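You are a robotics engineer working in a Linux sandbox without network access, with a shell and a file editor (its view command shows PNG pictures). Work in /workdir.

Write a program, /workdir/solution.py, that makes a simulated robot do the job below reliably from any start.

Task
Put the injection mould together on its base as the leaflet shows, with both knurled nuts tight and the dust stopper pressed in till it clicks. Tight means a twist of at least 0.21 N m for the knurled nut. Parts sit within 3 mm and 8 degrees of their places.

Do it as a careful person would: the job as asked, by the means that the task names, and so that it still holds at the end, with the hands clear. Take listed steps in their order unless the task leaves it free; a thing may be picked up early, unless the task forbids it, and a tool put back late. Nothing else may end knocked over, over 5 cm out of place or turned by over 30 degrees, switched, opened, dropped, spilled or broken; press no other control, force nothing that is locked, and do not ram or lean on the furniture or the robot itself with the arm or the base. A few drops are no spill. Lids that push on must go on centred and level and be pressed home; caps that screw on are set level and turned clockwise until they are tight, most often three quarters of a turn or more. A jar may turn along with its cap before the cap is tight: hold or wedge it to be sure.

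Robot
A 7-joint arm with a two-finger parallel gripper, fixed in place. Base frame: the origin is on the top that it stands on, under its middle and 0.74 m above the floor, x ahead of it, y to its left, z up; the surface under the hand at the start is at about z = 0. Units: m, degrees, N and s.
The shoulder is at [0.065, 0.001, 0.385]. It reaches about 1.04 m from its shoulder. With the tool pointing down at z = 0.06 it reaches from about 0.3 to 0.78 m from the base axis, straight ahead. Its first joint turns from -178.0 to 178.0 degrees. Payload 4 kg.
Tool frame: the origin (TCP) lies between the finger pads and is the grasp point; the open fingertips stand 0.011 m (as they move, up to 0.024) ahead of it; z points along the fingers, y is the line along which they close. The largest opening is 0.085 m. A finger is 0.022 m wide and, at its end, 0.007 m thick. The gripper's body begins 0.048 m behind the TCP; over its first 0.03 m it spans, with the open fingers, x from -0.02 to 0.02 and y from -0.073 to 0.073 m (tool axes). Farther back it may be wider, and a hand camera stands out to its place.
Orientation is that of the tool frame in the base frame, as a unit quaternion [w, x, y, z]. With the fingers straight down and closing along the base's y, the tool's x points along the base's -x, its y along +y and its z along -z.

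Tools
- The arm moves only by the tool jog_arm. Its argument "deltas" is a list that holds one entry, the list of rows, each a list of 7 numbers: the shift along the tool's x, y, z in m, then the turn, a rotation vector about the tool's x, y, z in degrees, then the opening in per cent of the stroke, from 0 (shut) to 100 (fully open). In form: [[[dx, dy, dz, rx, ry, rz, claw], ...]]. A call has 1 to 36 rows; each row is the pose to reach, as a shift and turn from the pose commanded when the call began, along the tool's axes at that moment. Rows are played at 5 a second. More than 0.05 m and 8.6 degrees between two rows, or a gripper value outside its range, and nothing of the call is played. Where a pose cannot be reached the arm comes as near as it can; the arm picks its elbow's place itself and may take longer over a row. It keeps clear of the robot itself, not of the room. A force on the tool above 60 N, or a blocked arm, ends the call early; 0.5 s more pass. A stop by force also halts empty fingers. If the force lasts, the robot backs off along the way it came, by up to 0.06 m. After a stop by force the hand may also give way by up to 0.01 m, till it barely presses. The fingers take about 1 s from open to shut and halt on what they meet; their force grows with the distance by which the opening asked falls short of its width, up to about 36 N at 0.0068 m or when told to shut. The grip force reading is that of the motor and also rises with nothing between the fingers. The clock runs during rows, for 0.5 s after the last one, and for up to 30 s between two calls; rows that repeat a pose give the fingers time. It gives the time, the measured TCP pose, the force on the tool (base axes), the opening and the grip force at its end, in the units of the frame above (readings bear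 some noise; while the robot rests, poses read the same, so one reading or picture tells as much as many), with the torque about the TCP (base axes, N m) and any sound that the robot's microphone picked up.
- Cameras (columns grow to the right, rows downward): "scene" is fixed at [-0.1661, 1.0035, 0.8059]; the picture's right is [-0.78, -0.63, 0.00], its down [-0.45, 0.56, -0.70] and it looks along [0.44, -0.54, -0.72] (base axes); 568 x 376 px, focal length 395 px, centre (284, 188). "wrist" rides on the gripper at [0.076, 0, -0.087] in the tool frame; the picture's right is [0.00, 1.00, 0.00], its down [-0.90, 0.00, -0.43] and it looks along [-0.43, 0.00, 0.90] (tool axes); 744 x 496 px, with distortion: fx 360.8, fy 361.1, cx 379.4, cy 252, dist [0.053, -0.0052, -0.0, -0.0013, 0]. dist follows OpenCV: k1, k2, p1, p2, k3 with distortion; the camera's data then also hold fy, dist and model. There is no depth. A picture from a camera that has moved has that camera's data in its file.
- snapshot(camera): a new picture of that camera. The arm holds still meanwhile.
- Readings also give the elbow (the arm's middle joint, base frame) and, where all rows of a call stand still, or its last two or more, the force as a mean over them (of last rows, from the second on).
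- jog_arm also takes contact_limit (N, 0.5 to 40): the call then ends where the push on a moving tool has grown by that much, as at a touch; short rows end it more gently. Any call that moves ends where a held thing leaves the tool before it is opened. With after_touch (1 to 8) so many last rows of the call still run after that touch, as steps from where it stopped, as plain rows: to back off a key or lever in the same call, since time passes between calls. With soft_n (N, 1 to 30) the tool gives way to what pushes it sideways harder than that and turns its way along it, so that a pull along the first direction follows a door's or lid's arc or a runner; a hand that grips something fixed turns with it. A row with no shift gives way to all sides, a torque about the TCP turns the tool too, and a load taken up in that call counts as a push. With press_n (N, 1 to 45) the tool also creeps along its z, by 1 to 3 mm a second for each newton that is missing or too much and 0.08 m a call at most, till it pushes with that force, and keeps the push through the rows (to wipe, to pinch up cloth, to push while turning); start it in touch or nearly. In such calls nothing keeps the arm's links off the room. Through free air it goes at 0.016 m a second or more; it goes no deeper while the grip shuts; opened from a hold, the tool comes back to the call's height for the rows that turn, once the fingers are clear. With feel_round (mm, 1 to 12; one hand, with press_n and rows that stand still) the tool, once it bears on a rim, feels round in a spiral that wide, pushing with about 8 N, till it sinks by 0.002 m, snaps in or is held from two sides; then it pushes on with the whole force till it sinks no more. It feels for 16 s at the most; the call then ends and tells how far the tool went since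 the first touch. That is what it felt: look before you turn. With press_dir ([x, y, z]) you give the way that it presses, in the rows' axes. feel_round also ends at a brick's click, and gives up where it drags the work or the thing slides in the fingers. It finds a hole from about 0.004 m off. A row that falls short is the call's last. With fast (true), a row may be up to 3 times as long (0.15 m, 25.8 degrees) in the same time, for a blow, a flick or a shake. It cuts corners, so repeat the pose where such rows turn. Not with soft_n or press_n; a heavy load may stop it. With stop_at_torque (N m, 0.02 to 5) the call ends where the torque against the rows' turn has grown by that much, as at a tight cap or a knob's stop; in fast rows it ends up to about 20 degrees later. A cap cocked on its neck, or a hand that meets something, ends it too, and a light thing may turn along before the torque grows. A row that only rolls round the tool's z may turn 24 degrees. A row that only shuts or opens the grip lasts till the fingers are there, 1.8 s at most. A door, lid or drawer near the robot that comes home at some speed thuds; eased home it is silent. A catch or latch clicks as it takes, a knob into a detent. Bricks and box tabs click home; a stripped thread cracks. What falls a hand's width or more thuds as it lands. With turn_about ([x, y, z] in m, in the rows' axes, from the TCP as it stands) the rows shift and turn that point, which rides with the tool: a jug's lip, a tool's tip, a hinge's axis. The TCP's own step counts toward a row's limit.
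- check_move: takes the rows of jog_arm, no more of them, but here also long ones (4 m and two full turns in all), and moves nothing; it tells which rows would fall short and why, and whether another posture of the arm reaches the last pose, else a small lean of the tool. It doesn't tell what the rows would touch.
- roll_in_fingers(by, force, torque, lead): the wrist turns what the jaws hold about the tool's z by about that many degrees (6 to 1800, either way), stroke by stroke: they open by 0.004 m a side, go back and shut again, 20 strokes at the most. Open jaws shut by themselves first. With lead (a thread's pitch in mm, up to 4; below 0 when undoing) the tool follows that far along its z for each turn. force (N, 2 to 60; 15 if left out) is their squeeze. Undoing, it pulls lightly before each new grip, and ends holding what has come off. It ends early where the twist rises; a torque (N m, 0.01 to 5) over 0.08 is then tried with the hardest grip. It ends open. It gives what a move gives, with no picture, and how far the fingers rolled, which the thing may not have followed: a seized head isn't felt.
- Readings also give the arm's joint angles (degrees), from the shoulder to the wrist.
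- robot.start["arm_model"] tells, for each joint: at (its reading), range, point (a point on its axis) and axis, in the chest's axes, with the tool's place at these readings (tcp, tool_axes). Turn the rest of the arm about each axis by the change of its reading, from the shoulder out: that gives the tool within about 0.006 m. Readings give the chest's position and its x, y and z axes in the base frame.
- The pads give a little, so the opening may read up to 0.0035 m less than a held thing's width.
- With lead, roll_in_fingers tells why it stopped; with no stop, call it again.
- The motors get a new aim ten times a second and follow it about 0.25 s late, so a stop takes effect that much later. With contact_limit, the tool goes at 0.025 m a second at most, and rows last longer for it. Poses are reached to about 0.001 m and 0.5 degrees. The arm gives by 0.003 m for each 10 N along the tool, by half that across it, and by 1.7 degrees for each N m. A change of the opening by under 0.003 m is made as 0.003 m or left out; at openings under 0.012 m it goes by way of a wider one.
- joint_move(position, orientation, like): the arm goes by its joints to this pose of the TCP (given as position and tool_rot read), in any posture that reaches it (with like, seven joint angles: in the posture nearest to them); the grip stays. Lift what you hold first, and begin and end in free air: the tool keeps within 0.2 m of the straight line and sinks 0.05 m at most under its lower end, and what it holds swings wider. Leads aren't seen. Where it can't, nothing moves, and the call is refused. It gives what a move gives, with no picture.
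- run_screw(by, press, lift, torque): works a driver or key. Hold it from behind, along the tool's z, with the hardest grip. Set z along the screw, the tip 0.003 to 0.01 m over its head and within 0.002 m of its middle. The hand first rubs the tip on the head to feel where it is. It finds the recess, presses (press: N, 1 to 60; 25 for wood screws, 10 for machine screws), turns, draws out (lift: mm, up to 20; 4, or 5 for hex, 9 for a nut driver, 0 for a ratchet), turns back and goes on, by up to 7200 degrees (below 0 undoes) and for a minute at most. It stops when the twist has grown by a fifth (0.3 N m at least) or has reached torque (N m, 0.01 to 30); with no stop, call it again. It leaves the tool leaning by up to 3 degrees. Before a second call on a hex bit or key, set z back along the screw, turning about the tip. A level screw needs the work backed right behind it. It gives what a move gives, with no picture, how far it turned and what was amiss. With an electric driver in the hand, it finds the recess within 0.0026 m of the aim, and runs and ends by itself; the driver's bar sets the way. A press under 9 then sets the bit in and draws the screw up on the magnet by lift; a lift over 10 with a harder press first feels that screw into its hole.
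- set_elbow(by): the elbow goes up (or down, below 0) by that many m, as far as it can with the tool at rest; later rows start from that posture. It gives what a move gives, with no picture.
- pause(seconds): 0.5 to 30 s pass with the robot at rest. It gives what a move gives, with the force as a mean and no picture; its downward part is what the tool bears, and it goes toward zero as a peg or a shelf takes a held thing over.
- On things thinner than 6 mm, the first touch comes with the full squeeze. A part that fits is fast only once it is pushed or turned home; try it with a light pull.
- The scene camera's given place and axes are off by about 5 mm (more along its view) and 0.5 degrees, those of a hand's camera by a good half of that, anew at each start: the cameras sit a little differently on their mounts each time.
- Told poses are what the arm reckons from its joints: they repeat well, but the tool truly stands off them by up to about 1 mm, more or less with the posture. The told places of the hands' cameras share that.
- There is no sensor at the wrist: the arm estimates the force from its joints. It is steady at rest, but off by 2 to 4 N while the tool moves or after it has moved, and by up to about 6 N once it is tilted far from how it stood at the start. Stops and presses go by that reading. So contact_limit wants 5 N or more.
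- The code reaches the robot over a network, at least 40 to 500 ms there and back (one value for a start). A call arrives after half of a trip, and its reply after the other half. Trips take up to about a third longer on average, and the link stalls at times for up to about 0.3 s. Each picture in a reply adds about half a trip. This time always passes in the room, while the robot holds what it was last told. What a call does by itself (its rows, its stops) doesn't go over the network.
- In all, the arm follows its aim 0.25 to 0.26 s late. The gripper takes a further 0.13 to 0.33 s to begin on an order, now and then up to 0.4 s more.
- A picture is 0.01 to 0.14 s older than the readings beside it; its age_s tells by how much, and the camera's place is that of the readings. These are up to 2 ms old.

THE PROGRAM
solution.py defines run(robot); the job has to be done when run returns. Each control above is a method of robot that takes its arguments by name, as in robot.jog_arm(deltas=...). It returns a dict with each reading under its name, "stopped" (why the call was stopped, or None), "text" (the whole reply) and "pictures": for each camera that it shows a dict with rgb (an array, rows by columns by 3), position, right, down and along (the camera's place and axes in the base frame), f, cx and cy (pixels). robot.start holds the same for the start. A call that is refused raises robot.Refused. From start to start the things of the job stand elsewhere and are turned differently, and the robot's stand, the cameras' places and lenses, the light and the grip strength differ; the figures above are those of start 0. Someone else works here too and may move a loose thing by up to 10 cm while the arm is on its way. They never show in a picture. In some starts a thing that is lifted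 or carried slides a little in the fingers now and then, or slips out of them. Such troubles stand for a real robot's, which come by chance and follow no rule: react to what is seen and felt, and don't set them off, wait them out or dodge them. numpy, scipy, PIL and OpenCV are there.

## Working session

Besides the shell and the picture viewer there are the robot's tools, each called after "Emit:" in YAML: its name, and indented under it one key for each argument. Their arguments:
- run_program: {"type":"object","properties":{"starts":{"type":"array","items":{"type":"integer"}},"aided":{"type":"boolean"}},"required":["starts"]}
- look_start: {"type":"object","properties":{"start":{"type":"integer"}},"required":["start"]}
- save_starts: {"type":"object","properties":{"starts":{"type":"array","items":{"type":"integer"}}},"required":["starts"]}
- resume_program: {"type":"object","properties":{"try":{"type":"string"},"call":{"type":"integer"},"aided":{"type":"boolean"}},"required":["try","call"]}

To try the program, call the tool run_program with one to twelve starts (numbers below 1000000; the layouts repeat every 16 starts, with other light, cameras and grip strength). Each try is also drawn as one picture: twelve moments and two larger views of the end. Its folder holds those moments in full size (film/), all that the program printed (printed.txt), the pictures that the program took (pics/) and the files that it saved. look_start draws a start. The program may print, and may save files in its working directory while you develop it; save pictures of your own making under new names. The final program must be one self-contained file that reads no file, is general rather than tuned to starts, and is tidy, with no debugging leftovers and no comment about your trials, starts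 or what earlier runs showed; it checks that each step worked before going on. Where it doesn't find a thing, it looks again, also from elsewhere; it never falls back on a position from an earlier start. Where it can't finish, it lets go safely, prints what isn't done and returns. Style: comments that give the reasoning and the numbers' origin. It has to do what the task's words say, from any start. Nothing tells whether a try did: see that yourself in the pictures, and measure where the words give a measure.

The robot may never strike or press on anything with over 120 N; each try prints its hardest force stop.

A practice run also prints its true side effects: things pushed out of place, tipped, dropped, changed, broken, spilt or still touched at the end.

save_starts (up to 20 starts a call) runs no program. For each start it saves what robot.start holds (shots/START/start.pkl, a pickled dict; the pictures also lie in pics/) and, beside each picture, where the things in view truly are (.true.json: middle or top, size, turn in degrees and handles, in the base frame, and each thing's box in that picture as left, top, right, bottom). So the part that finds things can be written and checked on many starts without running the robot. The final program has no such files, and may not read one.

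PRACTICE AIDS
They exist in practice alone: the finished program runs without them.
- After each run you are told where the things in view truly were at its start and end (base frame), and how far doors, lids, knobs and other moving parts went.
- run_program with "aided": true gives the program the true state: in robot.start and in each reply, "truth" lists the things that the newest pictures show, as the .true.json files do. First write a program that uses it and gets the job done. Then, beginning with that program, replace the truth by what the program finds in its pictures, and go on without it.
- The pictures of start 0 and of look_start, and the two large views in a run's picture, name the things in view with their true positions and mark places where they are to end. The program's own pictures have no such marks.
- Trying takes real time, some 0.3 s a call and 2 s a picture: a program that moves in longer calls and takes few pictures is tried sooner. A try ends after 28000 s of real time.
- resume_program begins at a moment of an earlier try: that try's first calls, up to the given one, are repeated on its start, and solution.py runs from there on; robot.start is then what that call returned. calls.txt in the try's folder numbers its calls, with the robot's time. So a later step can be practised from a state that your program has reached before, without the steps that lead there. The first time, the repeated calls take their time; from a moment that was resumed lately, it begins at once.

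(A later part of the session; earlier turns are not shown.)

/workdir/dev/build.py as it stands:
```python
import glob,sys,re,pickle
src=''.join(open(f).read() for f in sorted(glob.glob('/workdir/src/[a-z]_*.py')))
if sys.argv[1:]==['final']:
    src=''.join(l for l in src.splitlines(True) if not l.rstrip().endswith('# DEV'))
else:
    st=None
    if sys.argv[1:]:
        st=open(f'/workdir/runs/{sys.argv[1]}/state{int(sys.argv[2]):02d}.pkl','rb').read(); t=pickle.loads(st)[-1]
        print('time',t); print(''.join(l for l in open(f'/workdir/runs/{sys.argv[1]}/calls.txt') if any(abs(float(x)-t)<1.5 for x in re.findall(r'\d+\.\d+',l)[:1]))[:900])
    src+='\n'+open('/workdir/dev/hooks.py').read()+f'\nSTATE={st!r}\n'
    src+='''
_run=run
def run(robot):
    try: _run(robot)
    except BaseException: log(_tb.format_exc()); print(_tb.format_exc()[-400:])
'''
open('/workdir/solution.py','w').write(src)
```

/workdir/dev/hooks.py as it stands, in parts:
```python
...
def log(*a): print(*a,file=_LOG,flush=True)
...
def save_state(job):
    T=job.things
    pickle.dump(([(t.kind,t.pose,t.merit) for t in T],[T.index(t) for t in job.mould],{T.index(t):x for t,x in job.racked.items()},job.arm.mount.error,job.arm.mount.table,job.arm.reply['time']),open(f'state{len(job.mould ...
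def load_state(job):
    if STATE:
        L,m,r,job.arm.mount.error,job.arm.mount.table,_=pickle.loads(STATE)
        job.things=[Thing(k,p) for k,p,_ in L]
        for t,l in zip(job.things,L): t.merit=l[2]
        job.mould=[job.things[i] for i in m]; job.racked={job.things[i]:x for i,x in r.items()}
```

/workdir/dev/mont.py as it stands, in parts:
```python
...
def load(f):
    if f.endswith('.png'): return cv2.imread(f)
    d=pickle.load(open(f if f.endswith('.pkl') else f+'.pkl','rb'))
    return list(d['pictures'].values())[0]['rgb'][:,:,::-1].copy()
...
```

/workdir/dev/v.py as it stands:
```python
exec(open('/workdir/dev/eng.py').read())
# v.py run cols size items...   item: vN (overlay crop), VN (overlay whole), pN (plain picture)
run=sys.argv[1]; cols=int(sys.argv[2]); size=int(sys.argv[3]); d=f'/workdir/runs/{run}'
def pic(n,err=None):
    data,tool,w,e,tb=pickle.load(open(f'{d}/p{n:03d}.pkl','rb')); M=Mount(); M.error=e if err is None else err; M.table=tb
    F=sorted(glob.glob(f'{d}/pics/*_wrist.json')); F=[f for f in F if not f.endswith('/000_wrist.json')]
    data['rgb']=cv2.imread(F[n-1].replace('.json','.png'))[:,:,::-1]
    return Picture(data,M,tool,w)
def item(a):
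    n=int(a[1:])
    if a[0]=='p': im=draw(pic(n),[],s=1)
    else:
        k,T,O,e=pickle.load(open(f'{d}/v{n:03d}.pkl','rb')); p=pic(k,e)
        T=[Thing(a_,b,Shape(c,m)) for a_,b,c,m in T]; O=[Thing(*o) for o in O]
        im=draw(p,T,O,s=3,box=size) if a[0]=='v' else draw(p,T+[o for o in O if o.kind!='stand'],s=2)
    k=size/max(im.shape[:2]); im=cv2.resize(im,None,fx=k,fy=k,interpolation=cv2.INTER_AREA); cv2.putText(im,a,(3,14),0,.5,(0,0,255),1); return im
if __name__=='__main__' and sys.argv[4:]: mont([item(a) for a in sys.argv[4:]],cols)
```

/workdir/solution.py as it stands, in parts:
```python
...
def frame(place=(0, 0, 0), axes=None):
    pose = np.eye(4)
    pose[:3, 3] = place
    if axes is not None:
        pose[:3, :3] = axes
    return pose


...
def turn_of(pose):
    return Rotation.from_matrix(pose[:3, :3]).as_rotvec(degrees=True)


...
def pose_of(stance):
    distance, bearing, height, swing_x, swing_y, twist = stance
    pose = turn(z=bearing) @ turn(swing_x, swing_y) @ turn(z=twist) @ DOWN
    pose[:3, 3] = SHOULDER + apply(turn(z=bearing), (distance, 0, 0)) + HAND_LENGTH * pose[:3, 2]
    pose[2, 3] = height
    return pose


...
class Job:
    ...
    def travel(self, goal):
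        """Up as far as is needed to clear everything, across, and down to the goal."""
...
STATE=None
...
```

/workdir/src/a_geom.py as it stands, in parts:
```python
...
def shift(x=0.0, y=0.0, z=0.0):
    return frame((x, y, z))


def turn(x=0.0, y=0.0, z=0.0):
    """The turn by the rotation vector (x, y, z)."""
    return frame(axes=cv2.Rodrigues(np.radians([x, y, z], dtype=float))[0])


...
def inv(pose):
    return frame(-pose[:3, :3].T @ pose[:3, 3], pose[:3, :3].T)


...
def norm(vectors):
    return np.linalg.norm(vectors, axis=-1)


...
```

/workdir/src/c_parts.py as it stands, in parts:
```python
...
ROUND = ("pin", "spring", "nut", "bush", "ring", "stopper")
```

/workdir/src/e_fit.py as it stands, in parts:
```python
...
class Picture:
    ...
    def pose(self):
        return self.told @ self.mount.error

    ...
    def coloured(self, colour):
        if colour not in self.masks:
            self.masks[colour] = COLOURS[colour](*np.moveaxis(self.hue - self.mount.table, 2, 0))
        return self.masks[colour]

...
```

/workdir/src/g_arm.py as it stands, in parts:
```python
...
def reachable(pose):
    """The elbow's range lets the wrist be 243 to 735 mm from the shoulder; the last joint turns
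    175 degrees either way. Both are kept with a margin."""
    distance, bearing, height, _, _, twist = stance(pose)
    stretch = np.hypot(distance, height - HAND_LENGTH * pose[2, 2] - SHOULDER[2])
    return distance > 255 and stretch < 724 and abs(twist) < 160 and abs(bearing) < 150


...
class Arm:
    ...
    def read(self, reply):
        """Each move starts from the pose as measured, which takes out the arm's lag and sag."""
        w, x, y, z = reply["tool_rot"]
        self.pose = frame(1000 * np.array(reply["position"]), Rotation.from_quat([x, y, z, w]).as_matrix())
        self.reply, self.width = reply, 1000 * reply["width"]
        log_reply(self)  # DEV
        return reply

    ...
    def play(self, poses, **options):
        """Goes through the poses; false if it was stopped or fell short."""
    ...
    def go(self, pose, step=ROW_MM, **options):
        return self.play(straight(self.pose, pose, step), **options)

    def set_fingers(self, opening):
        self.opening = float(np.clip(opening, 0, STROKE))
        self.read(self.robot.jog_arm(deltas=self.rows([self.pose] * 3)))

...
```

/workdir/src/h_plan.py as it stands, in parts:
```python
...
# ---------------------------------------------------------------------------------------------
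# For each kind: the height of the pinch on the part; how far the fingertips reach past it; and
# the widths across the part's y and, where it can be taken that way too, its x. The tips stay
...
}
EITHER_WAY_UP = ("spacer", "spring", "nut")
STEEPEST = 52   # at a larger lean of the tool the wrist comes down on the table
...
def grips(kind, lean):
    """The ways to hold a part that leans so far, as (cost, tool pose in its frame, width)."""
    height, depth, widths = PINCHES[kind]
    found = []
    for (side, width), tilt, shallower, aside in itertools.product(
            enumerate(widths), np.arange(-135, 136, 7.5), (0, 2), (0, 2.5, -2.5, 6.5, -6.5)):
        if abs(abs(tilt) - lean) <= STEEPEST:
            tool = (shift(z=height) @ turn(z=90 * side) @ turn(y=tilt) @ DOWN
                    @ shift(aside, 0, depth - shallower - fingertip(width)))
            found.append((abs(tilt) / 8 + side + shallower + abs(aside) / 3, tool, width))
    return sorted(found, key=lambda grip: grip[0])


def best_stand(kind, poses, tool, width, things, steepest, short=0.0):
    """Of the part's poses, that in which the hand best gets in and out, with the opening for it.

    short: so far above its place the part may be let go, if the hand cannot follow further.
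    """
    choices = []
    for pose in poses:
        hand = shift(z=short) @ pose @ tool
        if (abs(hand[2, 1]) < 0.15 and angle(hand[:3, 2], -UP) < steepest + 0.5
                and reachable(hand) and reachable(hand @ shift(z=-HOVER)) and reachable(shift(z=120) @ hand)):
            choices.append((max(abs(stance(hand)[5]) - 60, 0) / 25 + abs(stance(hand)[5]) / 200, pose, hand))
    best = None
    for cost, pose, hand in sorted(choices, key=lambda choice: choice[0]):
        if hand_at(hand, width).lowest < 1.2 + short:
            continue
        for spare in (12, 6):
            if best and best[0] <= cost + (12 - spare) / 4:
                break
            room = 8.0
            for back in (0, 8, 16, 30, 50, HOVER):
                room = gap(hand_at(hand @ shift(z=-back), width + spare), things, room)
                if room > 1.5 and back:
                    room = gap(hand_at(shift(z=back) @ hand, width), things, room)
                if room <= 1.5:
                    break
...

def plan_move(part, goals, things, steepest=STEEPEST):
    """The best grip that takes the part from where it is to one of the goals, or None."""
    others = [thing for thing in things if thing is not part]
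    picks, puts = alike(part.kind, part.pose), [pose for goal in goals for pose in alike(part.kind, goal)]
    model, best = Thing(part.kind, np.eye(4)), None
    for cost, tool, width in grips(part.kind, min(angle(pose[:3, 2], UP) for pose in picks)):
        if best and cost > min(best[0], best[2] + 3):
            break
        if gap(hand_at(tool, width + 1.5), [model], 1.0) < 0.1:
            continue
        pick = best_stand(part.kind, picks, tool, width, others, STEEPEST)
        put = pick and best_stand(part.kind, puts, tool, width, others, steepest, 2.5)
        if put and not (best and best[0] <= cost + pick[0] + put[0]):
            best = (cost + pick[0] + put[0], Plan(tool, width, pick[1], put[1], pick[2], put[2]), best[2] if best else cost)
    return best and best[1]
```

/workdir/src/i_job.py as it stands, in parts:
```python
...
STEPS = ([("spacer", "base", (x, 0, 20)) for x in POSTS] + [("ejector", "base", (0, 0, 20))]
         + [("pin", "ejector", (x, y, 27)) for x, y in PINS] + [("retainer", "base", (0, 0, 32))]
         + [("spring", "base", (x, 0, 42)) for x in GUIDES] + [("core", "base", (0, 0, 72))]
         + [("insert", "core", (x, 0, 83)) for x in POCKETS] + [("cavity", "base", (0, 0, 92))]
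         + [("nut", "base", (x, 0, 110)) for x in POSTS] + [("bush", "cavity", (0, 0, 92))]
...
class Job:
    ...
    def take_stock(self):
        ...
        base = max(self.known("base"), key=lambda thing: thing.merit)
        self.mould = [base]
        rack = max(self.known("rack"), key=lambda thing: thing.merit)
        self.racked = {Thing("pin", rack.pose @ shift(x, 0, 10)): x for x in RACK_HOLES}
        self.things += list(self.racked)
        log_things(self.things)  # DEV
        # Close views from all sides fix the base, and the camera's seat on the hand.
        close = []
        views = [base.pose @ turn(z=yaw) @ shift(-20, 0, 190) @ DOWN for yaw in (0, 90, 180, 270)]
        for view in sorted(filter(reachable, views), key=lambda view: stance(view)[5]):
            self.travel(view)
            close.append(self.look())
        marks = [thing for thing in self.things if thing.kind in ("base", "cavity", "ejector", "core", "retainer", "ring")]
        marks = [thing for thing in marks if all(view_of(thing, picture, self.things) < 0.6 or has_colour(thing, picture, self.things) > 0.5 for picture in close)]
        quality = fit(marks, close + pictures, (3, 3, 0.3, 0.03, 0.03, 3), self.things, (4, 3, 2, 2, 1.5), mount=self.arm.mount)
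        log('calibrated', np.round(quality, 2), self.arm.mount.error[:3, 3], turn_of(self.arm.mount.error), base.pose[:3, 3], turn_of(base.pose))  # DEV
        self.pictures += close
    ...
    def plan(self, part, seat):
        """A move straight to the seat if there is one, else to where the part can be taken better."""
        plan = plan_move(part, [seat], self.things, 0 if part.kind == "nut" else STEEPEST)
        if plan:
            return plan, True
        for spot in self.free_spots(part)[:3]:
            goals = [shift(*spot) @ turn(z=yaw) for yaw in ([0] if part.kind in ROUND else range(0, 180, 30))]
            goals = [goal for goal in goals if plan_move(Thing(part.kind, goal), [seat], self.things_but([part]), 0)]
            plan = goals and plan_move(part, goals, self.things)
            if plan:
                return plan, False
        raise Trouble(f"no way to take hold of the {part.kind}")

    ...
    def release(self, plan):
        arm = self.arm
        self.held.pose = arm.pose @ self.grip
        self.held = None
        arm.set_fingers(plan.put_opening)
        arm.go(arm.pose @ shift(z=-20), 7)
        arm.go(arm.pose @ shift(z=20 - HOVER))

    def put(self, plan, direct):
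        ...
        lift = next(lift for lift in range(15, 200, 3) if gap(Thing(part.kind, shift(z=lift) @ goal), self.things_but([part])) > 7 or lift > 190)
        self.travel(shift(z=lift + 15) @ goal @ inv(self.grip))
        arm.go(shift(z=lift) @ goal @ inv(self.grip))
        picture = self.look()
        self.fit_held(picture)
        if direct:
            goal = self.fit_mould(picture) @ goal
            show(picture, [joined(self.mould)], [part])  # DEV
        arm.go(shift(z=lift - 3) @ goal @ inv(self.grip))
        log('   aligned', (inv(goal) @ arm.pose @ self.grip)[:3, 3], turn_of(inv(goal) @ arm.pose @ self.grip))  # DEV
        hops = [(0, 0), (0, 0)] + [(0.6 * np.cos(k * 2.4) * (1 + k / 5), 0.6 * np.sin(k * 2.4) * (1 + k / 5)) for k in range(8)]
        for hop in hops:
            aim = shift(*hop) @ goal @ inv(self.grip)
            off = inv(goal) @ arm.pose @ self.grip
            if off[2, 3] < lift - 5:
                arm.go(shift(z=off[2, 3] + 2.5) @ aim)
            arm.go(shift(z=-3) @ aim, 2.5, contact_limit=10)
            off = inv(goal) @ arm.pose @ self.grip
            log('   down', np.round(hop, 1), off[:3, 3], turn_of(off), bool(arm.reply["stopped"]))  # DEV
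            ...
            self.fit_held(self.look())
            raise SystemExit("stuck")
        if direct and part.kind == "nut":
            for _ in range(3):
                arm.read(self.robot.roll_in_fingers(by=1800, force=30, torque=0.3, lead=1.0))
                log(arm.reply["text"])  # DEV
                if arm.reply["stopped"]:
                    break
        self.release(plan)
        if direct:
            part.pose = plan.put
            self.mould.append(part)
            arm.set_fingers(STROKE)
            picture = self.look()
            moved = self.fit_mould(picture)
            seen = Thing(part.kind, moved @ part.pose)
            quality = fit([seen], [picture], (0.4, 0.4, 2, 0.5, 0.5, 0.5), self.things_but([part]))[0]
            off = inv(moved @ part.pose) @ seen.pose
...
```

```bash
cd /workdir; python - <<'E'
s=open('src/h_plan.py').read()
a=s.index('# For each kind'); b=s.index('EITHER_WAY_UP')
s=s[:a]+'''# For each kind, best first: the height of the pinch on the part, how far the fingertips reach
# past it, the yaw of the tool on the part, and the width there. The tips stay 2 mm or more above
# the table or a shoulder, and the palm above the posts and pins.
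PINCHES = {
    "spacer": [(46, 6, 0, 56), (46, 6, 90, 26), (26, 6, 0, 56), (26, 6, 90, 26)],
    "insert": [(16, 3, 0, 35), (16, 3, 90, 20.6), (7, 3, 0, 40), (7, 3, 90, 26)],
    "ejector": [(6, 3.5, 0, 56)], "retainer": [(5, 2.3, 0, 56)],
    "core": [(10, 7, 0, 56)], "cavity": [(9, 6, 0, 56)],
    "pin": [(67, 5, 0, 6)], "spring": [(24, 6, 0, 16), (14, 4, 0, 16)], "nut": [(8, 5, 0, 29.4)],
    "bush": [(26, 5, 0, 26)], "ring": [(6, 3.5, 0, 52)], "stopper": [(14, 3.5, 0, 19.7)],
}
'''+s[b:]
s=s.replace('''    height, depth, widths = PINCHES[kind]
    found = []
    for (side, width), tilt, shallower, aside in itertools.product(
            enumerate(widths), np''','''    found = []
    for (rank, (height, depth, yaw, width)), tilt, shallower, aside in itertools.product(
            enumerate(PINCHES[kind]), np''').replace("turn(z=90 * side)","turn(z=yaw)").replace("abs(tilt) / 8 + side +","abs(tilt) / 8 + 1.5 * rank +")
s=s.replace('''def best_stand(kind, poses, tool, width, things, steepest, short=0.0):''','''def best_stand(poses, tool, width, things, steepest, short=0.0, spares=(12, 6)):''').replace("for spare in (12, 6):","for spare in spares:").replace("(12 - spare) / 4","(spares[0] - spare) / 4")
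s=s.replace('''def plan_move(part, goals, things, steepest=STEEPEST):
    """The best grip that takes the part from where it is to one of the goals, or None."""''','''def plan_move(part, goals, things, steepest=STEEPEST, skew=0):
    """The best grip that takes the part from where it is to one of the goals, or None.

    skew: the fingers come so many degrees askew, and turn the part as they shut.
    """''')
s=s.replace('''    model, best =''','''    spares = (12, 6)
    if skew:
        picks = [shift(*part.middle) @ turn(z=side * skew) @ shift(*-part.middle) @ pose for pose in picks for side in (1, -1)]
        spares = (9 + 0.65 * skew,)
    model, best =''')
s=s.replace("best_stand(part.kind, picks, tool, width, others, STEEPEST)","best_stand(picks, tool, width, others, STEEPEST, spares=spares)").replace("best_stand(part.kind, puts,","best_stand(puts,").replace("stretch < 724","stretch < 728")
open('src/h_plan.py','w').write(s)
s=open('src/g_arm.py').read()
s=s.replace("stretch < 724","stretch < 728")
s=s.replace('''    def set_fingers(''','''    def settle(self, pose, within=0.4):
        """The joints stick a little: asks again for what is missing."""
        for _ in range(3):
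            if norm(pose[:3, 3] - self.pose[:3, 3]) > within:
                log('      . settle', pose[:3, 3] - self.pose[:3, 3])  # DEV
                self.go(pose)

    def set_fingers(''')
open('src/g_arm.py','w').write(s)
s=open('src/i_job.py').read()
s=s.replace('(x, y, 27)','(x, y, 26)').replace('(x, 0, 83)','(x, 0, 82)')
s=s.replace('''            plan = goals and plan_move(part, goals, self.things)
            if plan:
                return plan, False
''','''            for skew in (0,) if part.kind in ROUND else (0, 15, 30):
                plan = goals and plan_move(part, goals, self.things, skew=skew)
                if plan:
                    return plan, False
''')
s=s.replace('''        arm.go(shift(z=lift - 3) @ goal @ inv(self.grip))
''','''        arm.go(shift(z=lift - 3) @ goal @ inv(self.grip))
        arm.settle(shift(z=lift - 3) @ goal @ inv(self.grip))
''')
s=s.replace("        self.release(plan)\n","        if direct and part.kind == 'stopper':\n            arm.play([arm.pose] * 10, press_n=30)\n        self.release(plan)\n")
open('src/i_job.py','w').write(s)
s=open('dev/hooks.py').read()
s=s.replace("job.arm.reply['time']),open","job.arm.reply['time'],[(p.told,p.focal,p.centre,p.lens,p.tool,np.packbits(p.coloured('table')[::4,::4])) for p in job.pictures]),open")
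s=s.replace("job.arm.mount.table,_=pickle.loads(STATE)","job.arm.mount.table,_,*PP=pickle.loads(STATE)")
s+='''        for told,f,c,lens,tool,m in (PP[0] if PP else []):
            p=Picture(dict(rgb=np.zeros((496,744,3)),position=told[:3,3]/1000,right=told[:3,0],down=told[:3,1],along=told[:3,2],f=f[0],fy=f[1],cx=c[0],cy=c[1],dist=lens),job.arm.mount,tool)
            p.masks['table']=np.unpackbits(m)[:124*186].reshape(124,186).repeat(4,0).repeat(4,1)>0; job.pictures.append(p)
'''
open('dev/hooks.py','w').write(s)
s=open('dev/build.py').read()
s=s.replace("pickle.loads(st)[-1]","pickle.loads(st)[5]").replace("open(f'/workdir/runs/{sys.argv[1]}/calls.txt') if any(abs(float(x)-t)<1.5","open(f'/workdir/runs/{sys.argv[1]}/calls.txt') if any(abs(float(x)-t)<1.0")
open('dev/build.py','w').write(s)
E
python - <<'E'
import sys; sys.argv=['','010_start7','1','100']
exec(open('/workdir/dev/v.py').read())
S=list(pickle.load(open(d+'/state12.pkl','rb')))
S.append([(p.told,p.focal,p.centre,p.lens,p.tool,np.packbits(p.coloured('table')[::4,::4])) for p in [pic(n) for n in range(1,15)]]) if False else None
P=[pic(n) for n in range(1,15)]
for p in P: p.mount.table=S[4]
S.append([(p.told,p.focal,p.centre,p.lens,p.tool,np.packbits(p.coloured('table')[::4,::4])) for p in P])
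for i in S[1]:
    if S[0][i][0] in('pin','insert'): S[0][i][1][2,3]-=1
pickle.dump(tuple(S),open(d+'/state12.pkl','wb'))
E
python dev/build.py 010_start7 12
```

```text
time 502.9
289 502.9 s jog_arm
290 503.2 s snapshot
```

Emit:
resume_program:
  try: "010_start7"
  call: 289

```text
start 7: the program ran to its end; ended at 612 s after 63 calls; force stops 0; side effects: mould insert is still touched; picture: runs/011_start7/film.png
truly, at the start (base frame, m): ejector plate middle [0.238, 0.339, 0.006], turned -66.0 degrees; retainer plate middle [0.428, 0.367, 0.005], turned -86.0 degrees; core plate middle [0.392, 0.026, 0.01], turned 155.0 degrees; cavity plate middle [0.238, 0.176, 0.009], turned -27.0 degrees; ejector pin middle [0.591, 0.306, 0.048], turned -3.0 degrees; ejector pin middle [0.631, 0.304, 0.048], turned -3.0 degrees; ejector pin middle [0.671, 0.302, 0.048], turned -3.0 degrees; ejector pin middle [0.711, 0.3, 0.048], turned -3.0 degrees; spacer block middle [0.136, 0.313, 0.026], turned 47.0 degrees; return spring middle [0.573, 0.412, 0.015], turned 112.0 degrees; core insert middle [0.883, 0.326, 0.01], turned -25.0 degrees; spacer block middle [0.021, 0.261, 0.026], turned 126.0 degrees; return spring middle [0.446, 0.265, 0.015], turned 142.0 degrees; core insert middle [0.529, 0.035, 0.01], turned 109.0 degrees; sprue bush middle [0.637, 0.413, 0.017], turned 67.0 degrees; locating ring middle [0.932, 0.139, 0.006], turned -8.0 degrees
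truly, at the end (base frame, m): ejector plate middle [0.476, 0.185, 0.026], turned 180.0 degrees; retainer plate middle [0.476, 0.185, 0.037], turned 180.0 degrees; core plate middle [0.476, 0.185, 0.082], turned 180.0 degrees; cavity plate middle [0.238, 0.176, 0.009], turned -27.0 degrees; ejector pin middle [0.456, 0.174, 0.064], turned 1.0 degrees; ejector pin middle [0.456, 0.196, 0.064], turned 60.0 degrees; spacer block middle [0.406, 0.185, 0.046], turned 0.0 degrees; core insert middle [0.495, 0.184, 0.103], turned 0.0 degrees; spacer block middle [0.546, 0.185, 0.046], turned -1.0 degrees; core insert middle [0.456, 0.185, 0.092], turned -180.0 degrees; sprue bush middle [0.637, 0.413, 0.017], turned 67.0 degrees; locating ring middle [0.932, 0.139, 0.006], turned -8.0 degrees; knurled nut middle [0.656, 0.203, 0.008], turned -1.0 degrees; knurled nut middle [0.782, 0.193, 0.008], turned 98.0 degrees; dust stopper middle [0.505, 0.324, 0.01], turned -100.0 degrees; pin block middle [0.701, 0.301, 0.012], turned -3.0 degrees
Traceback (most recent call last):
  File "solution.py", line 1229, in run
    try: _run(robot)
         ~~~~^^^^^^^
  File "solution.py", line 1192, in run
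    job.run()
    ~~~~~~~^^
  File "solution.py", line 1186, in run
    self.put(plan, direct)
    ~~~~~~~~^^^^^^^^^^^^^^
  File "solution.py", line 1155, in put
    raise SystemExit("stuck")
SystemExit: stuck
```

```bash
cd /workdir; tr -s ' ' < runs/011_start7/log.txt | cut -c1-170 | grep -v refit | head -120 | cut -d'T' -f1
```

```text
 . t 502.9 p [456.2 184. 186.9] F [1.4, 2.1, 2.4] 
===== insert (20, 0, 82)
 . t 504.4 p [456.2 184. 186.9] F [1.6, 1.9, 2.5] 
 plan insert 883.0 325.7 10.0 yaw 154 tilt 0 m 0.76 direct False stance [700.61 31.63 36.49 -30.18 -33.43 -42.16] put [421.13 -0.77 36.51 23.02 -38.66 30.77] 35 53.75 47
 . t 513.6 p [824.3 335.1 87. ] F [0.1, 1.9, 4.5] 
 . t 516.3 p [824.2 335. 87.7] F [-1.1, 1.4, 4.7] 
 . picture 1
 . view 1
 plan insert 882.8 326.3 10.0 yaw 155 tilt 0 m 0.68 direct False stance [699.63 31.59 36.48 -29.92 -33.68 -41.71] put [421.13 -0.77 36.51 23.02 -38.66 30.77] 35 53.75 47
 . t 523.0 p [822.4 337. 85.9] F [0.6, 0.9, 2.9] 
 . t 524.3 p [822.4 337.1 85.9] F [0.6, 0.8, 2.9] 
 . t 527.8 p [868. 329.3 41.2] F [0.2, 1.4, 3.4] 
 . t 529.4 p [871.3 327.9 35.9] F [0.8, 3.6, 4.9] 
 . t 531.3 p [871.9 328.2 37.2] F [-0.3, 1.7, 4.5] 
 grasp 34.7 off [-0.86 -0.1 0.23]
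 . t 533.2 p [871.7 327.5 56.1] F [0.6, 2.1, 1.9] 
 . t 535.1 p [871.3 326.2 82.6] F [-1.2, 1.2, 2.2] 
 . picture 2
 held 0.2 [-18.78 0.09 34.09] moved [-0.1 0.09 0.03] [ 0.02 0.19 -0.06]
 . view 2
 . t 539.4 p [671.9 105.5 70.6] F [0.0, 1.0, 0.7] 
 . t 540.4 p [671. 104. 52.2] F [0.8, 1.1, 0.7] 
 . picture 3
 held 0.23 [-17.93 0.48 34.11] moved [0.85 0.39 0.03] [ 0. -0.14 0.08]
 . view 3
 . t 541.8 p [671.1 104. 49.2] F [-0.9, 1.9, -0.5] 
 . settle [-0.8 0.13 -0.39]
 . t 542.9 p [670.2 105. 48.8] F [-0.7, 1.2, 1.4] 
 . settle [ 0.1 -0.87 0.01]
 . t 544.0 p [669.9 103.9 49.3] F [-0.4, 2.9, 0.9] 
 . settle [ 0.4 0.23 -0.49]
 . t 545.1 p [670.7 103.8 48.5] F [1.1, 1.6, 0.9] 
 aligned [ 0.28 -0.34 11.72] [ 0.14 -0.14 0.29]
 . t 547.3 p [670.2 105.2 36.9] F [-1.4, 0.7, 7.2] 
 down [0 0] [0.5 1. 0.1] [ 0.08 -0.07 -0.13] False
 . t 549.4 p [670.2 105.3 36.8] F [0.0, 0.9, 3.2] 
 . t 550.9 p [658.4 97.5 48.5] F [0.1, 1.5, 2.9] 
 . t 552.1 p [627.1 79.8 83.5] F [1.8, 1.8, 1.2] 
 . t 554.2 p [627.2 79.9 83.4] F [2.1, 1.8, 1.2] 
 plan insert 680.4 110.5 10.1 yaw 30 tilt 0 m 0.68 direct 
 . t 558.3 p [680.3 110.5 107. ] F [1.0, 1.1, 2.2] 
 . t 560.2 p [680.2 110.5 106.8] F [0.9, 0.9, 1.2] 
 . picture 4
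 . view 4
 plan insert 682.2 111.8 10.1 yaw 30 tilt 0 m 0.75 direct 
 . t 563.0 p [682.4 111.5 106.3] F [-0.3, 0.4, 0.9] 
 . t 564.4 p [682.3 111.5 106.1] F [-0.3, 0.4, 0.8] 
 . t 567.8 p [682. 111.7 42.9] F [0.9, 1.7, 1.4] 
 . t 569.5 p [682.2 111.7 36.7] F [1.3, 0.4, 0.9] 
 . t 571.4 p [682.1 111.8 36.8] F [0.9, 2.9, 1.8] 
 grasp 35.3 off [0.05 0.03 0.21]
 . t 573.2 p [682.1 111.9 56.6] F [-0.8, 2.6, 0.0] 
 . t 574.3 p [682.9 112. 86.7] F [2.0, 2.5, 0.4] 
 . picture 5
 held 0.62 [-0.3 -0.08 36.66] moved [-0.35 -0.08 -0.05] [-0.01 -0.44 0.06]
 . view 5
 . t 577.2 p [495.2 184.8 163.8] F [0.1, 0.3, 0.7] 
 . t 578.8 p [496.1 184.6 164. ] F [0.7, 1.3, 0.8] 
 . t 579.8 p [496.1 184.6 148.5] F [1.5, 0.5, 1.0] 
 . picture 6
 held 0.64 [-0.2 -0.38 36.61] moved [ 0.1 -0.3 -0.06] [ 0. 0.14 -0.05]
 . view 6
 mould 0.67 [-0.85 0.18 0.19] [-0.02 0.08 0.02]
 . view 7
 . t 581.2 p [496.3 186.6 146.4] F [1.6, 2.4, 1.6] 
 . settle [-0.49 -1.43 -0.4 ]
 . t 582.3 p [495.4 184.7 145.9] F [0.7, 0.1, 1.0] 
 . settle [0.41 0.47 0.1 ]
 . t 583.4 p [495.7 184.6 146.2] F [0.8, 0.8, 0.5] 
 . settle [ 0.11 0.57 -0.2 ]
 . t 584.5 p [496.2 185.6 145.5] F [0.9, 0.1, 2.2] 
 aligned [ 0.4 0.24 26.5 ] [-0.42 0.05 0.35]
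 . t 587.4 p [496.6 185.7 128.1] F [-0.3, 0.4, 1.8] 
 down [0 0] [0.92 0.51 9.1 ] [-0.07 -0.18 -0.23] 
 . t 588.4 p [495.3 184.6 130.8] F [0.8, 2.0, 0.5] 
 . t 590.1 p [495.4 185.1 127.8] F [0.6, 1.6, 0.4] 
 down [0 0] [-0.57 0.05 8.81] [0.16 0.28 0.23] 
 . t 591.1 p [496.1 184.6 130.8] F [1.0, 1.2, -0.3] 
 . t 592.7 p [496.5 184.5 128. ] F [-0.7, 1.8, 1.4] 
 down [0.6 0. ] [ 0.82 -0.69 9. ] [-0.07 -0.18 -0.34] 
 . t 593.8 p [494.4 186.3 130.6] F [1.4, -0.6, 1.6] 
 . t 595.4 p [495.1 185.8 127.9] F [1.6, -0.1, 1.9] 
 down [-0.5 0.5] [-0.8 0.83 8.91] [0.27 0.16 0.23] 
 . t 596.5 p [495.4 185.4 130.4] F [-0.8, 1.6, 0.9] 
 . t 598.1 p [496.2 185. 127.7] F [0.5, 0.8, 2.1] 
 down [ 0.1 -0.8] [ 0.52 -0.12 8.7 ] [ 0.04 -0.18 0.12] 
 . t 599.2 p [496. 185.8 130.2] F [1.0, 1.7, -1.1] 
 . t 600.7 p [496.6 185.9 127.8] F [0.3, 1.8, 1.8] 
 down [0.6 0.8] [0.63 0.64 8.8 ] [-0.19 0.28 0. ] 
 . t 601.8 p [494.2 185.7 130.4] F [0.4, 1.6, 0.4] 
 . t 603.4 p [494.2 185.3 127.3] F [1.7, 1.9, -0.3] 
 down [-1.1 -0.2] [-1.55 0.25 8.31] [ 0.16 -0.07 0. ] 
 . t 604.5 p [496.9 184. 130.4] F [0.0, 1.0, 1.6] 
 . t 606.1 p [496.9 184.2 128. ] F [0.9, 0.6, 1.9] 
 down [ 1. -0.6] [ 1.22 -0.77 9.01] [ 0.27 -0.18 0. ] 
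 . t 607.2 p [495.5 186.5 130.9] F [0.4, 0.7, -0.5] 
 . t 608.8 p [495.6 186.6 127.9] F [-0.1, 1.5, 0.7] 
 down [-0.3 1.3] [-0.23 1.56 8.9 ] [0.16 0.05 0. ] 
 . t 609.8 p [494.7 184.1 130.6] F [0.9, 0.2, 1.1] 
 . t 611.5 p [495. 184.1 127.4] F [0.0, 0.7, -0.9] 
 down [-0.7 -1.3] [-0.61 -1.17 8.41] [-0.19 -0.3 -0.23] 
 . picture 7
 held 0.65 [-1.26 -0.13 36.38] moved [-1.06 0.25 -0.22] [ 0.01 -0.64 -0.01]
 . view 8

 File "solution.py", line 1229, in run
 try: _run(robot)
 ~~~~^^^^^^^
 File "solution.py", line 1192, in run
 job.run()
 ~~~~~~~^^
 File "solution.py", line 1186, in run
 self.put(plan, direct)
 ~~~~~~~~^^^^^^^^^^^^^^
 File "solution.py", line 1155, in put
 raise SystemExit("stuck")
SystemExit: stuck
```

```bash
cd /workdir; cat > dev/e5.py <<'E'

def run(robot):
    job=Job(robot); arm=job.arm
    job.travel(pose_of((440,25,250,0,0,-20)))
    C=arm.pose.copy()
    import builtins
    def mv(d,n=1,hold=1,tag='',**kw):
        nonlocal C
        rows=[[*(C[:3,:3].T@np.array(d)*k/n/1000),0,0,0,100] for k in range(1,n+1)]; rows+=rows[-1:]*hold
        r=robot.jog_arm(deltas=[[[float(v) for v in x] for x in rows]],**kw); C=shift(*d)@C
        w,x,y,z=r['tool_rot']; R=Rotation.from_quat([x,y,z,w]).as_matrix()
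        log(tag,d,n,hold,'err',(1000*np.array(r['position'])-C[:3,3]).round(1),turn_of(frame(axes=R@C[:3,:3].T)),r['joint angles'])
    mv((0,0,0)); mv((0,0,0),hold=8)
    for i in range(8): mv((0.3,0,0))
    for i in range(4): mv((-0.3,0,0))
    for i in range(8): mv((0,0.3,0))
    for i in range(4): mv((0,-0.3,0))
    mv((0,0,0),hold=8)
    for i in range(3): mv((0,0,-10),4); mv((0,0,10),4)
    for i in range(6): mv((0,0,-5),2)
    for i in range(4): mv((0,0,-5),10,contact_limit=10)
    for i in range(3): mv((0,0,-5),2,hold=10)
E
python - <<'E'
import glob
src=''.join(open(f).read() for f in sorted(glob.glob('/workdir/src/[a-z]_*.py')))
open('/workdir/solution.py','w').write(src+open('/workdir/dev/hooks.py').read()+open('/workdir/dev/e5.py').read())
E
```

```text
(no output)
```

Emit:
run_program:
  starts: [7]

```text
start 7: the program ran to its end; ended at 79 s after 49 calls; force stops 0; side effects: none; picture: runs/012_start7/film.png
truly, at the start (base frame, m): ejector plate middle [0.238, 0.339, 0.006], turned -66.0 degrees; retainer plate middle [0.428, 0.367, 0.005], turned -86.0 degrees; core plate middle [0.392, 0.026, 0.01], turned 155.0 degrees; cavity plate middle [0.238, 0.176, 0.009], turned -27.0 degrees; ejector pin middle [0.591, 0.306, 0.048], turned -3.0 degrees; ejector pin middle [0.631, 0.304, 0.048], turned -3.0 degrees; ejector pin middle [0.671, 0.302, 0.048], turned -3.0 degrees; ejector pin middle [0.711, 0.3, 0.048], turned -3.0 degrees; spacer block middle [0.136, 0.313, 0.026], turned 47.0 degrees; return spring middle [0.573, 0.412, 0.015], turned 112.0 degrees; core insert middle [0.883, 0.326, 0.01], turned -25.0 degrees; spacer block middle [0.021, 0.261, 0.026], turned 126.0 degrees; return spring middle [0.446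, 0.265, 0.015], turned 142.0 degrees; core insert middle [0.529, 0.035, 0.01], turned 109.0 degrees; sprue bush middle [0.637, 0.413, 0.017], turned 67.0 degrees; locating ring middle [0.932, 0.139, 0.006], turned -8.0 degrees
truly, at the end (base frame, m): ejector plate middle [0.238, 0.339, 0.006], turned -66.0 degrees; retainer plate middle [0.428, 0.367, 0.005], turned -86.0 degrees; core plate middle [0.392, 0.026, 0.01], turned 155.0 degrees; cavity plate middle [0.238, 0.176, 0.009], turned -27.0 degrees; ejector pin middle [0.591, 0.306, 0.048], turned -3.0 degrees; ejector pin middle [0.631, 0.304, 0.048], turned -3.0 degrees; ejector pin middle [0.671, 0.302, 0.048], turned -3.0 degrees; ejector pin middle [0.711, 0.3, 0.048], turned -3.0 degrees; spacer block middle [0.136, 0.313, 0.026], turned 47.0 degrees; return spring middle [0.573, 0.412, 0.015], turned 112.0 degrees; core insert middle [0.883, 0.326, 0.01], turned -25.0 degrees; spacer block middle [0.021, 0.261, 0.026], turned 126.0 degrees; return spring middle [0.446, 0.265, 0.015], turned 142.0 degrees; core insert middle [0.529, 0.035, 0.01], turned 109.0 degrees; sprue bush middle [0.637, 0.413, 0.017], turned 67.0 degrees; locating ring middle [0.932, 0.139, 0.006], turned -8.0 degrees
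```

```bash
cd /workdir; tr -s ' ' < runs/012_start7/log.txt | cut -c1-150
```

```text
 . t 0.0 p [122.8 520.3 304.9] F [0.0, 0.0, 0.0] T [0.0, 0.0, 0.0] w 85.1 g 0.0 q [ 86 34 6 79 -3 68 100] 
 . t 5.2 p [447.6 222.4 254.6] F [-0.4, 1.7, 1.2] T [-0.31, 0.01, -0.02] w 85.1 g 0.0 q [ 61 34 48 101 -29 59 17] 
 . t 6.5 p [459.2 185.8 250.5] F [-0.2, 2.6, 3.0] T [-0.45, 0.04, 0.06] w 85.1 g 0.1 q [ 58 35 51 103 -31 58 10] 
 . t 8.4 p [459.3 186.2 250.7] F [1.6, 0.6, 1.1] T [-0.14, 0.1, 0.11] w 85.1 g 0.0 q [ 42 29 25 102 -15 52 -6] out of reach, approached as far as the 
 (0, 0, 0) 1 1 err [-0.1 0. -0.1] [-0.01 0.11 -0. ] [42.4, 28.8, 25.1, 101.9, -14.7, 52.5, -5.8]
 (0, 0, 0) 1 8 err [-0.1 0. -0.1] [-0.01 0.11 -0. ] [42.4, 28.8, 25.1, 101.9, -14.7, 52.5, -5.8]
 (0.3, 0, 0) 1 1 err [-0.4 0. -0.1] [-0.01 0.11 -0. ] [42.4, 28.8, 25.1, 101.9, -14.7, 52.5, -5.8]
 (0.3, 0, 0) 1 1 err [-0.7 0. -0.1] [-0.01 0.11 -0. ] [42.4, 28.8, 25.1, 101.9, -14.7, 52.5, -5.8]
 (0.3, 0, 0) 1 1 err [-0.4 1.1 0. ] [0. 0. 0.] [42.5, 28.9, 25.1, 101.8, -14.7, 52.5, -5.9]
 (0.3, 0, 0) 1 1 err [ 0.2 0.3 -0.6] [0. 0. 0.] [42.3, 28.9, 25.1, 101.7, -14.8, 52.5, -5.7]
 (0.3, 0, 0) 1 1 err [-0.2 0.3 -0.6] [0. 0. 0.] [42.3, 28.9, 25.1, 101.7, -14.8, 52.5, -5.7]
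 (0.3, 0, 0) 1 1 err [-0.5 0.3 -0.6] [0. 0. 0.] [42.3, 28.9, 25.1, 101.7, -14.8, 52.5, -5.7]
 (0.3, 0, 0) 1 1 err [-0.8 0.3 -0.6] [0. 0. 0.] [42.3, 28.9, 25.1, 101.7, -14.8, 52.5, -5.7]
 (0.3, 0, 0) 1 1 err [-0.5 0.6 -0.4] [-0.11 -0.01 -0. ] [42.3, 29.0, 25.1, 101.5, -14.8, 52.6, -5.7]
 (-0.3, 0, 0) 1 1 err [-0.2 0.7 -0.3] [0. 0. 0.] [42.3, 29.0, 25.1, 101.5, -14.8, 52.6, -5.7]
 (-0.3, 0, 0) 1 1 err [ 0.1 0.7 -0.3] [0. 0. 0.] [42.3, 29.0, 25.1, 101.5, -14.8, 52.6, -5.7]
 (-0.3, 0, 0) 1 1 err [-0.3 0.4 -0.4] [0. 0. 0.] [42.3, 28.9, 25.1, 101.7, -14.7, 52.5, -5.7]
 (-0.3, 0, 0) 1 1 err [-0. 0.3 -0.5] [0. 0. 0.] [42.3, 28.9, 25.1, 101.7, -14.7, 52.5, -5.7]
 (0, 0.3, 0) 1 1 err [-0. -0. -0.5] [0. 0. 0.] [42.3, 28.9, 25.1, 101.7, -14.7, 52.5, -5.7]
 (0, 0.3, 0) 1 1 err [-0.8 0.1 -0.5] [0. 0. 0.] [42.4, 28.9, 25.1, 101.8, -14.7, 52.4, -5.9]
 (0, 0.3, 0) 1 1 err [-0.4 0.2 -0.6] [-0.12 0.11 -0. ] [42.4, 28.9, 25.1, 101.7, -14.7, 52.5, -5.9]
 (0, 0.3, 0) 1 1 err [-0.4 -0.1 -0.3] [0. 0. 0.] [42.4, 28.9, 25.1, 101.7, -14.7, 52.5, -5.9]
 (0, 0.3, 0) 1 1 err [-0.4 -0.4 -0.4] [0. 0. 0.] [42.4, 28.9, 25.1, 101.7, -14.7, 52.5, -5.9]
 (0, 0.3, 0) 1 1 err [-0.6 0.7 -0.5] [-0.11 -0.01 -0. ] [42.6, 29.0, 25.0, 101.6, -14.7, 52.5, -6.1]
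 (0, 0.3, 0) 1 1 err [-0.6 0.4 -0.5] [0. 0. 0.] [42.5, 29.0, 25.0, 101.6, -14.7, 52.5, -6.1]
 (0, 0.3, 0) 1 1 err [-0.6 0.1 -0.5] [0. 0. 0.] [42.5, 29.0, 25.0, 101.6, -14.7, 52.5, -6.1]
 (0, -0.3, 0) 1 1 err [-0.6 0.4 -0.5] [0. 0. 0.] [42.5, 29.0, 25.0, 101.6, -14.7, 52.5, -6.1]
 (0, -0.3, 0) 1 1 err [-0.6 0.7 -0.5] [0. 0. 0.] [42.5, 29.0, 25.0, 101.6, -14.7, 52.5, -6.1]
 (0, -0.3, 0) 1 1 err [-0.6 1. -0.5] [0. 0. 0.] [42.5, 29.0, 25.0, 101.6, -14.7, 52.5, -6.1]
 (0, -0.3, 0) 1 1 err [-0.2 -0.1 -0.5] [0. 0. 0.] [42.4, 28.9, 25.0, 101.7, -14.7, 52.5, -5.9]
 (0, 0, 0) 1 8 err [-0.2 -0.1 -0.6] [0. 0. 0.] [42.4, 28.9, 25.0, 101.7, -14.7, 52.5, -5.9]
 (0, 0, -10) 4 1 err [-0.4 0.2 -0.8] [-0.12 0.11 -0. ] [42.1, 29.8, 24.6, 102.4, -15.2, 50.9, -5.5]
 (0, 0, 10) 4 1 err [-0.4 -0. -0.7] [0. 0. 0.] [42.3, 28.9, 24.9, 101.7, -14.6, 52.4, -6.0]
 (0, 0, -10) 4 1 err [-0.4 0.1 -0.2] [-0.12 0.11 -0. ] [42.0, 29.8, 24.4, 102.4, -15.1, 51.0, -5.6]
 (0, 0, 10) 4 1 err [-0.3 -0. -0.5] [0. 0. 0.] [42.2, 28.9, 24.7, 101.7, -14.5, 52.4, -6.1]
 (0, 0, -10) 4 1 err [-0.3 0.4 -0.8] [-0.01 0.11 -0. ] [41.9, 29.8, 24.3, 102.4, -15.0, 50.9, -5.7]
 (0, 0, 10) 4 1 err [-0.3 0.4 -0.8] [0. 0. 0.] [42.1, 28.9, 24.6, 101.8, -14.5, 52.3, -6.2]
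 (0, 0, -5) 2 1 err [-0.5 0.3 -0.3] [0. 0. 0.] [41.9, 29.3, 24.4, 102.0, -14.7, 51.7, -6.0]
 (0, 0, -5) 2 1 err [-0.5 0.4 -0.5] [0. 0. 0.] [41.8, 29.8, 24.1, 102.4, -14.9, 50.9, -5.8]
 (0, 0, -5) 2 1 err [-0.2 0.7 -0.3] [-0.11 -0.01 -0. ] [41.6, 30.2, 23.9, 102.7, -15.2, 50.2, -5.6]
 (0, 0, -5) 2 1 err [-0.3 0.1 -0.5] [-0.12 0.11 -0. ] [41.4, 30.7, 23.7, 103.1, -15.4, 49.3, -5.3]
 (0, 0, -5) 2 1 err [-0.2 0.4 0.1] [0. 0. 0.] [41.2, 31.1, 23.5, 103.4, -15.7, 48.6, -5.2]
 (0, 0, -5) 2 1 err [-0.2 0.3 -0.9] [-0.12 0.11 -0. ] [41.0, 31.7, 23.2, 103.7, -16.0, 47.8, -4.9]
 (0, 0, -5) 10 1 err [-0.3 0.3 -0.4] [0. 0. 0.] [40.9, 32.1, 23.0, 104.1, -16.2, 47.0, -4.7]
 (0, 0, -5) 10 1 err [-0.2 0.2 0.3] [0. 0. 0.] [40.7, 32.5, 22.7, 104.4, -16.5, 46.3, -4.5]
 (0, 0, -5) 10 1 err [-0.7 0.1 -0.4] [0. 0. 0.] [40.5, 33.0, 22.5, 104.7, -16.7, 45.4, -4.3]
 (0, 0, -5) 10 1 err [-0.3 0.3 0.1] [0. 0. 0.] [40.3, 33.5, 22.2, 105.0, -17.0, 44.7, -4.1]
 (0, 0, -5) 2 10 err [-0.5 0.6 -0.3] [0. 0. 0.] [40.1, 34.0, 21.9, 105.2, -17.3, 43.9, -3.9]
 (0, 0, -5) 2 10 err [-0.6 0.2 -0.1] [0. 0. 0.] [39.9, 34.5, 21.7, 105.5, -17.5, 43.1, -3.6]
 (0, 0, -5) 2 10 err [-0.5 0.4 0.2] [0. 0. 0.] [39.7, 35.0, 21.4, 105.7, -17.8, 42.4, -3.4]
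```

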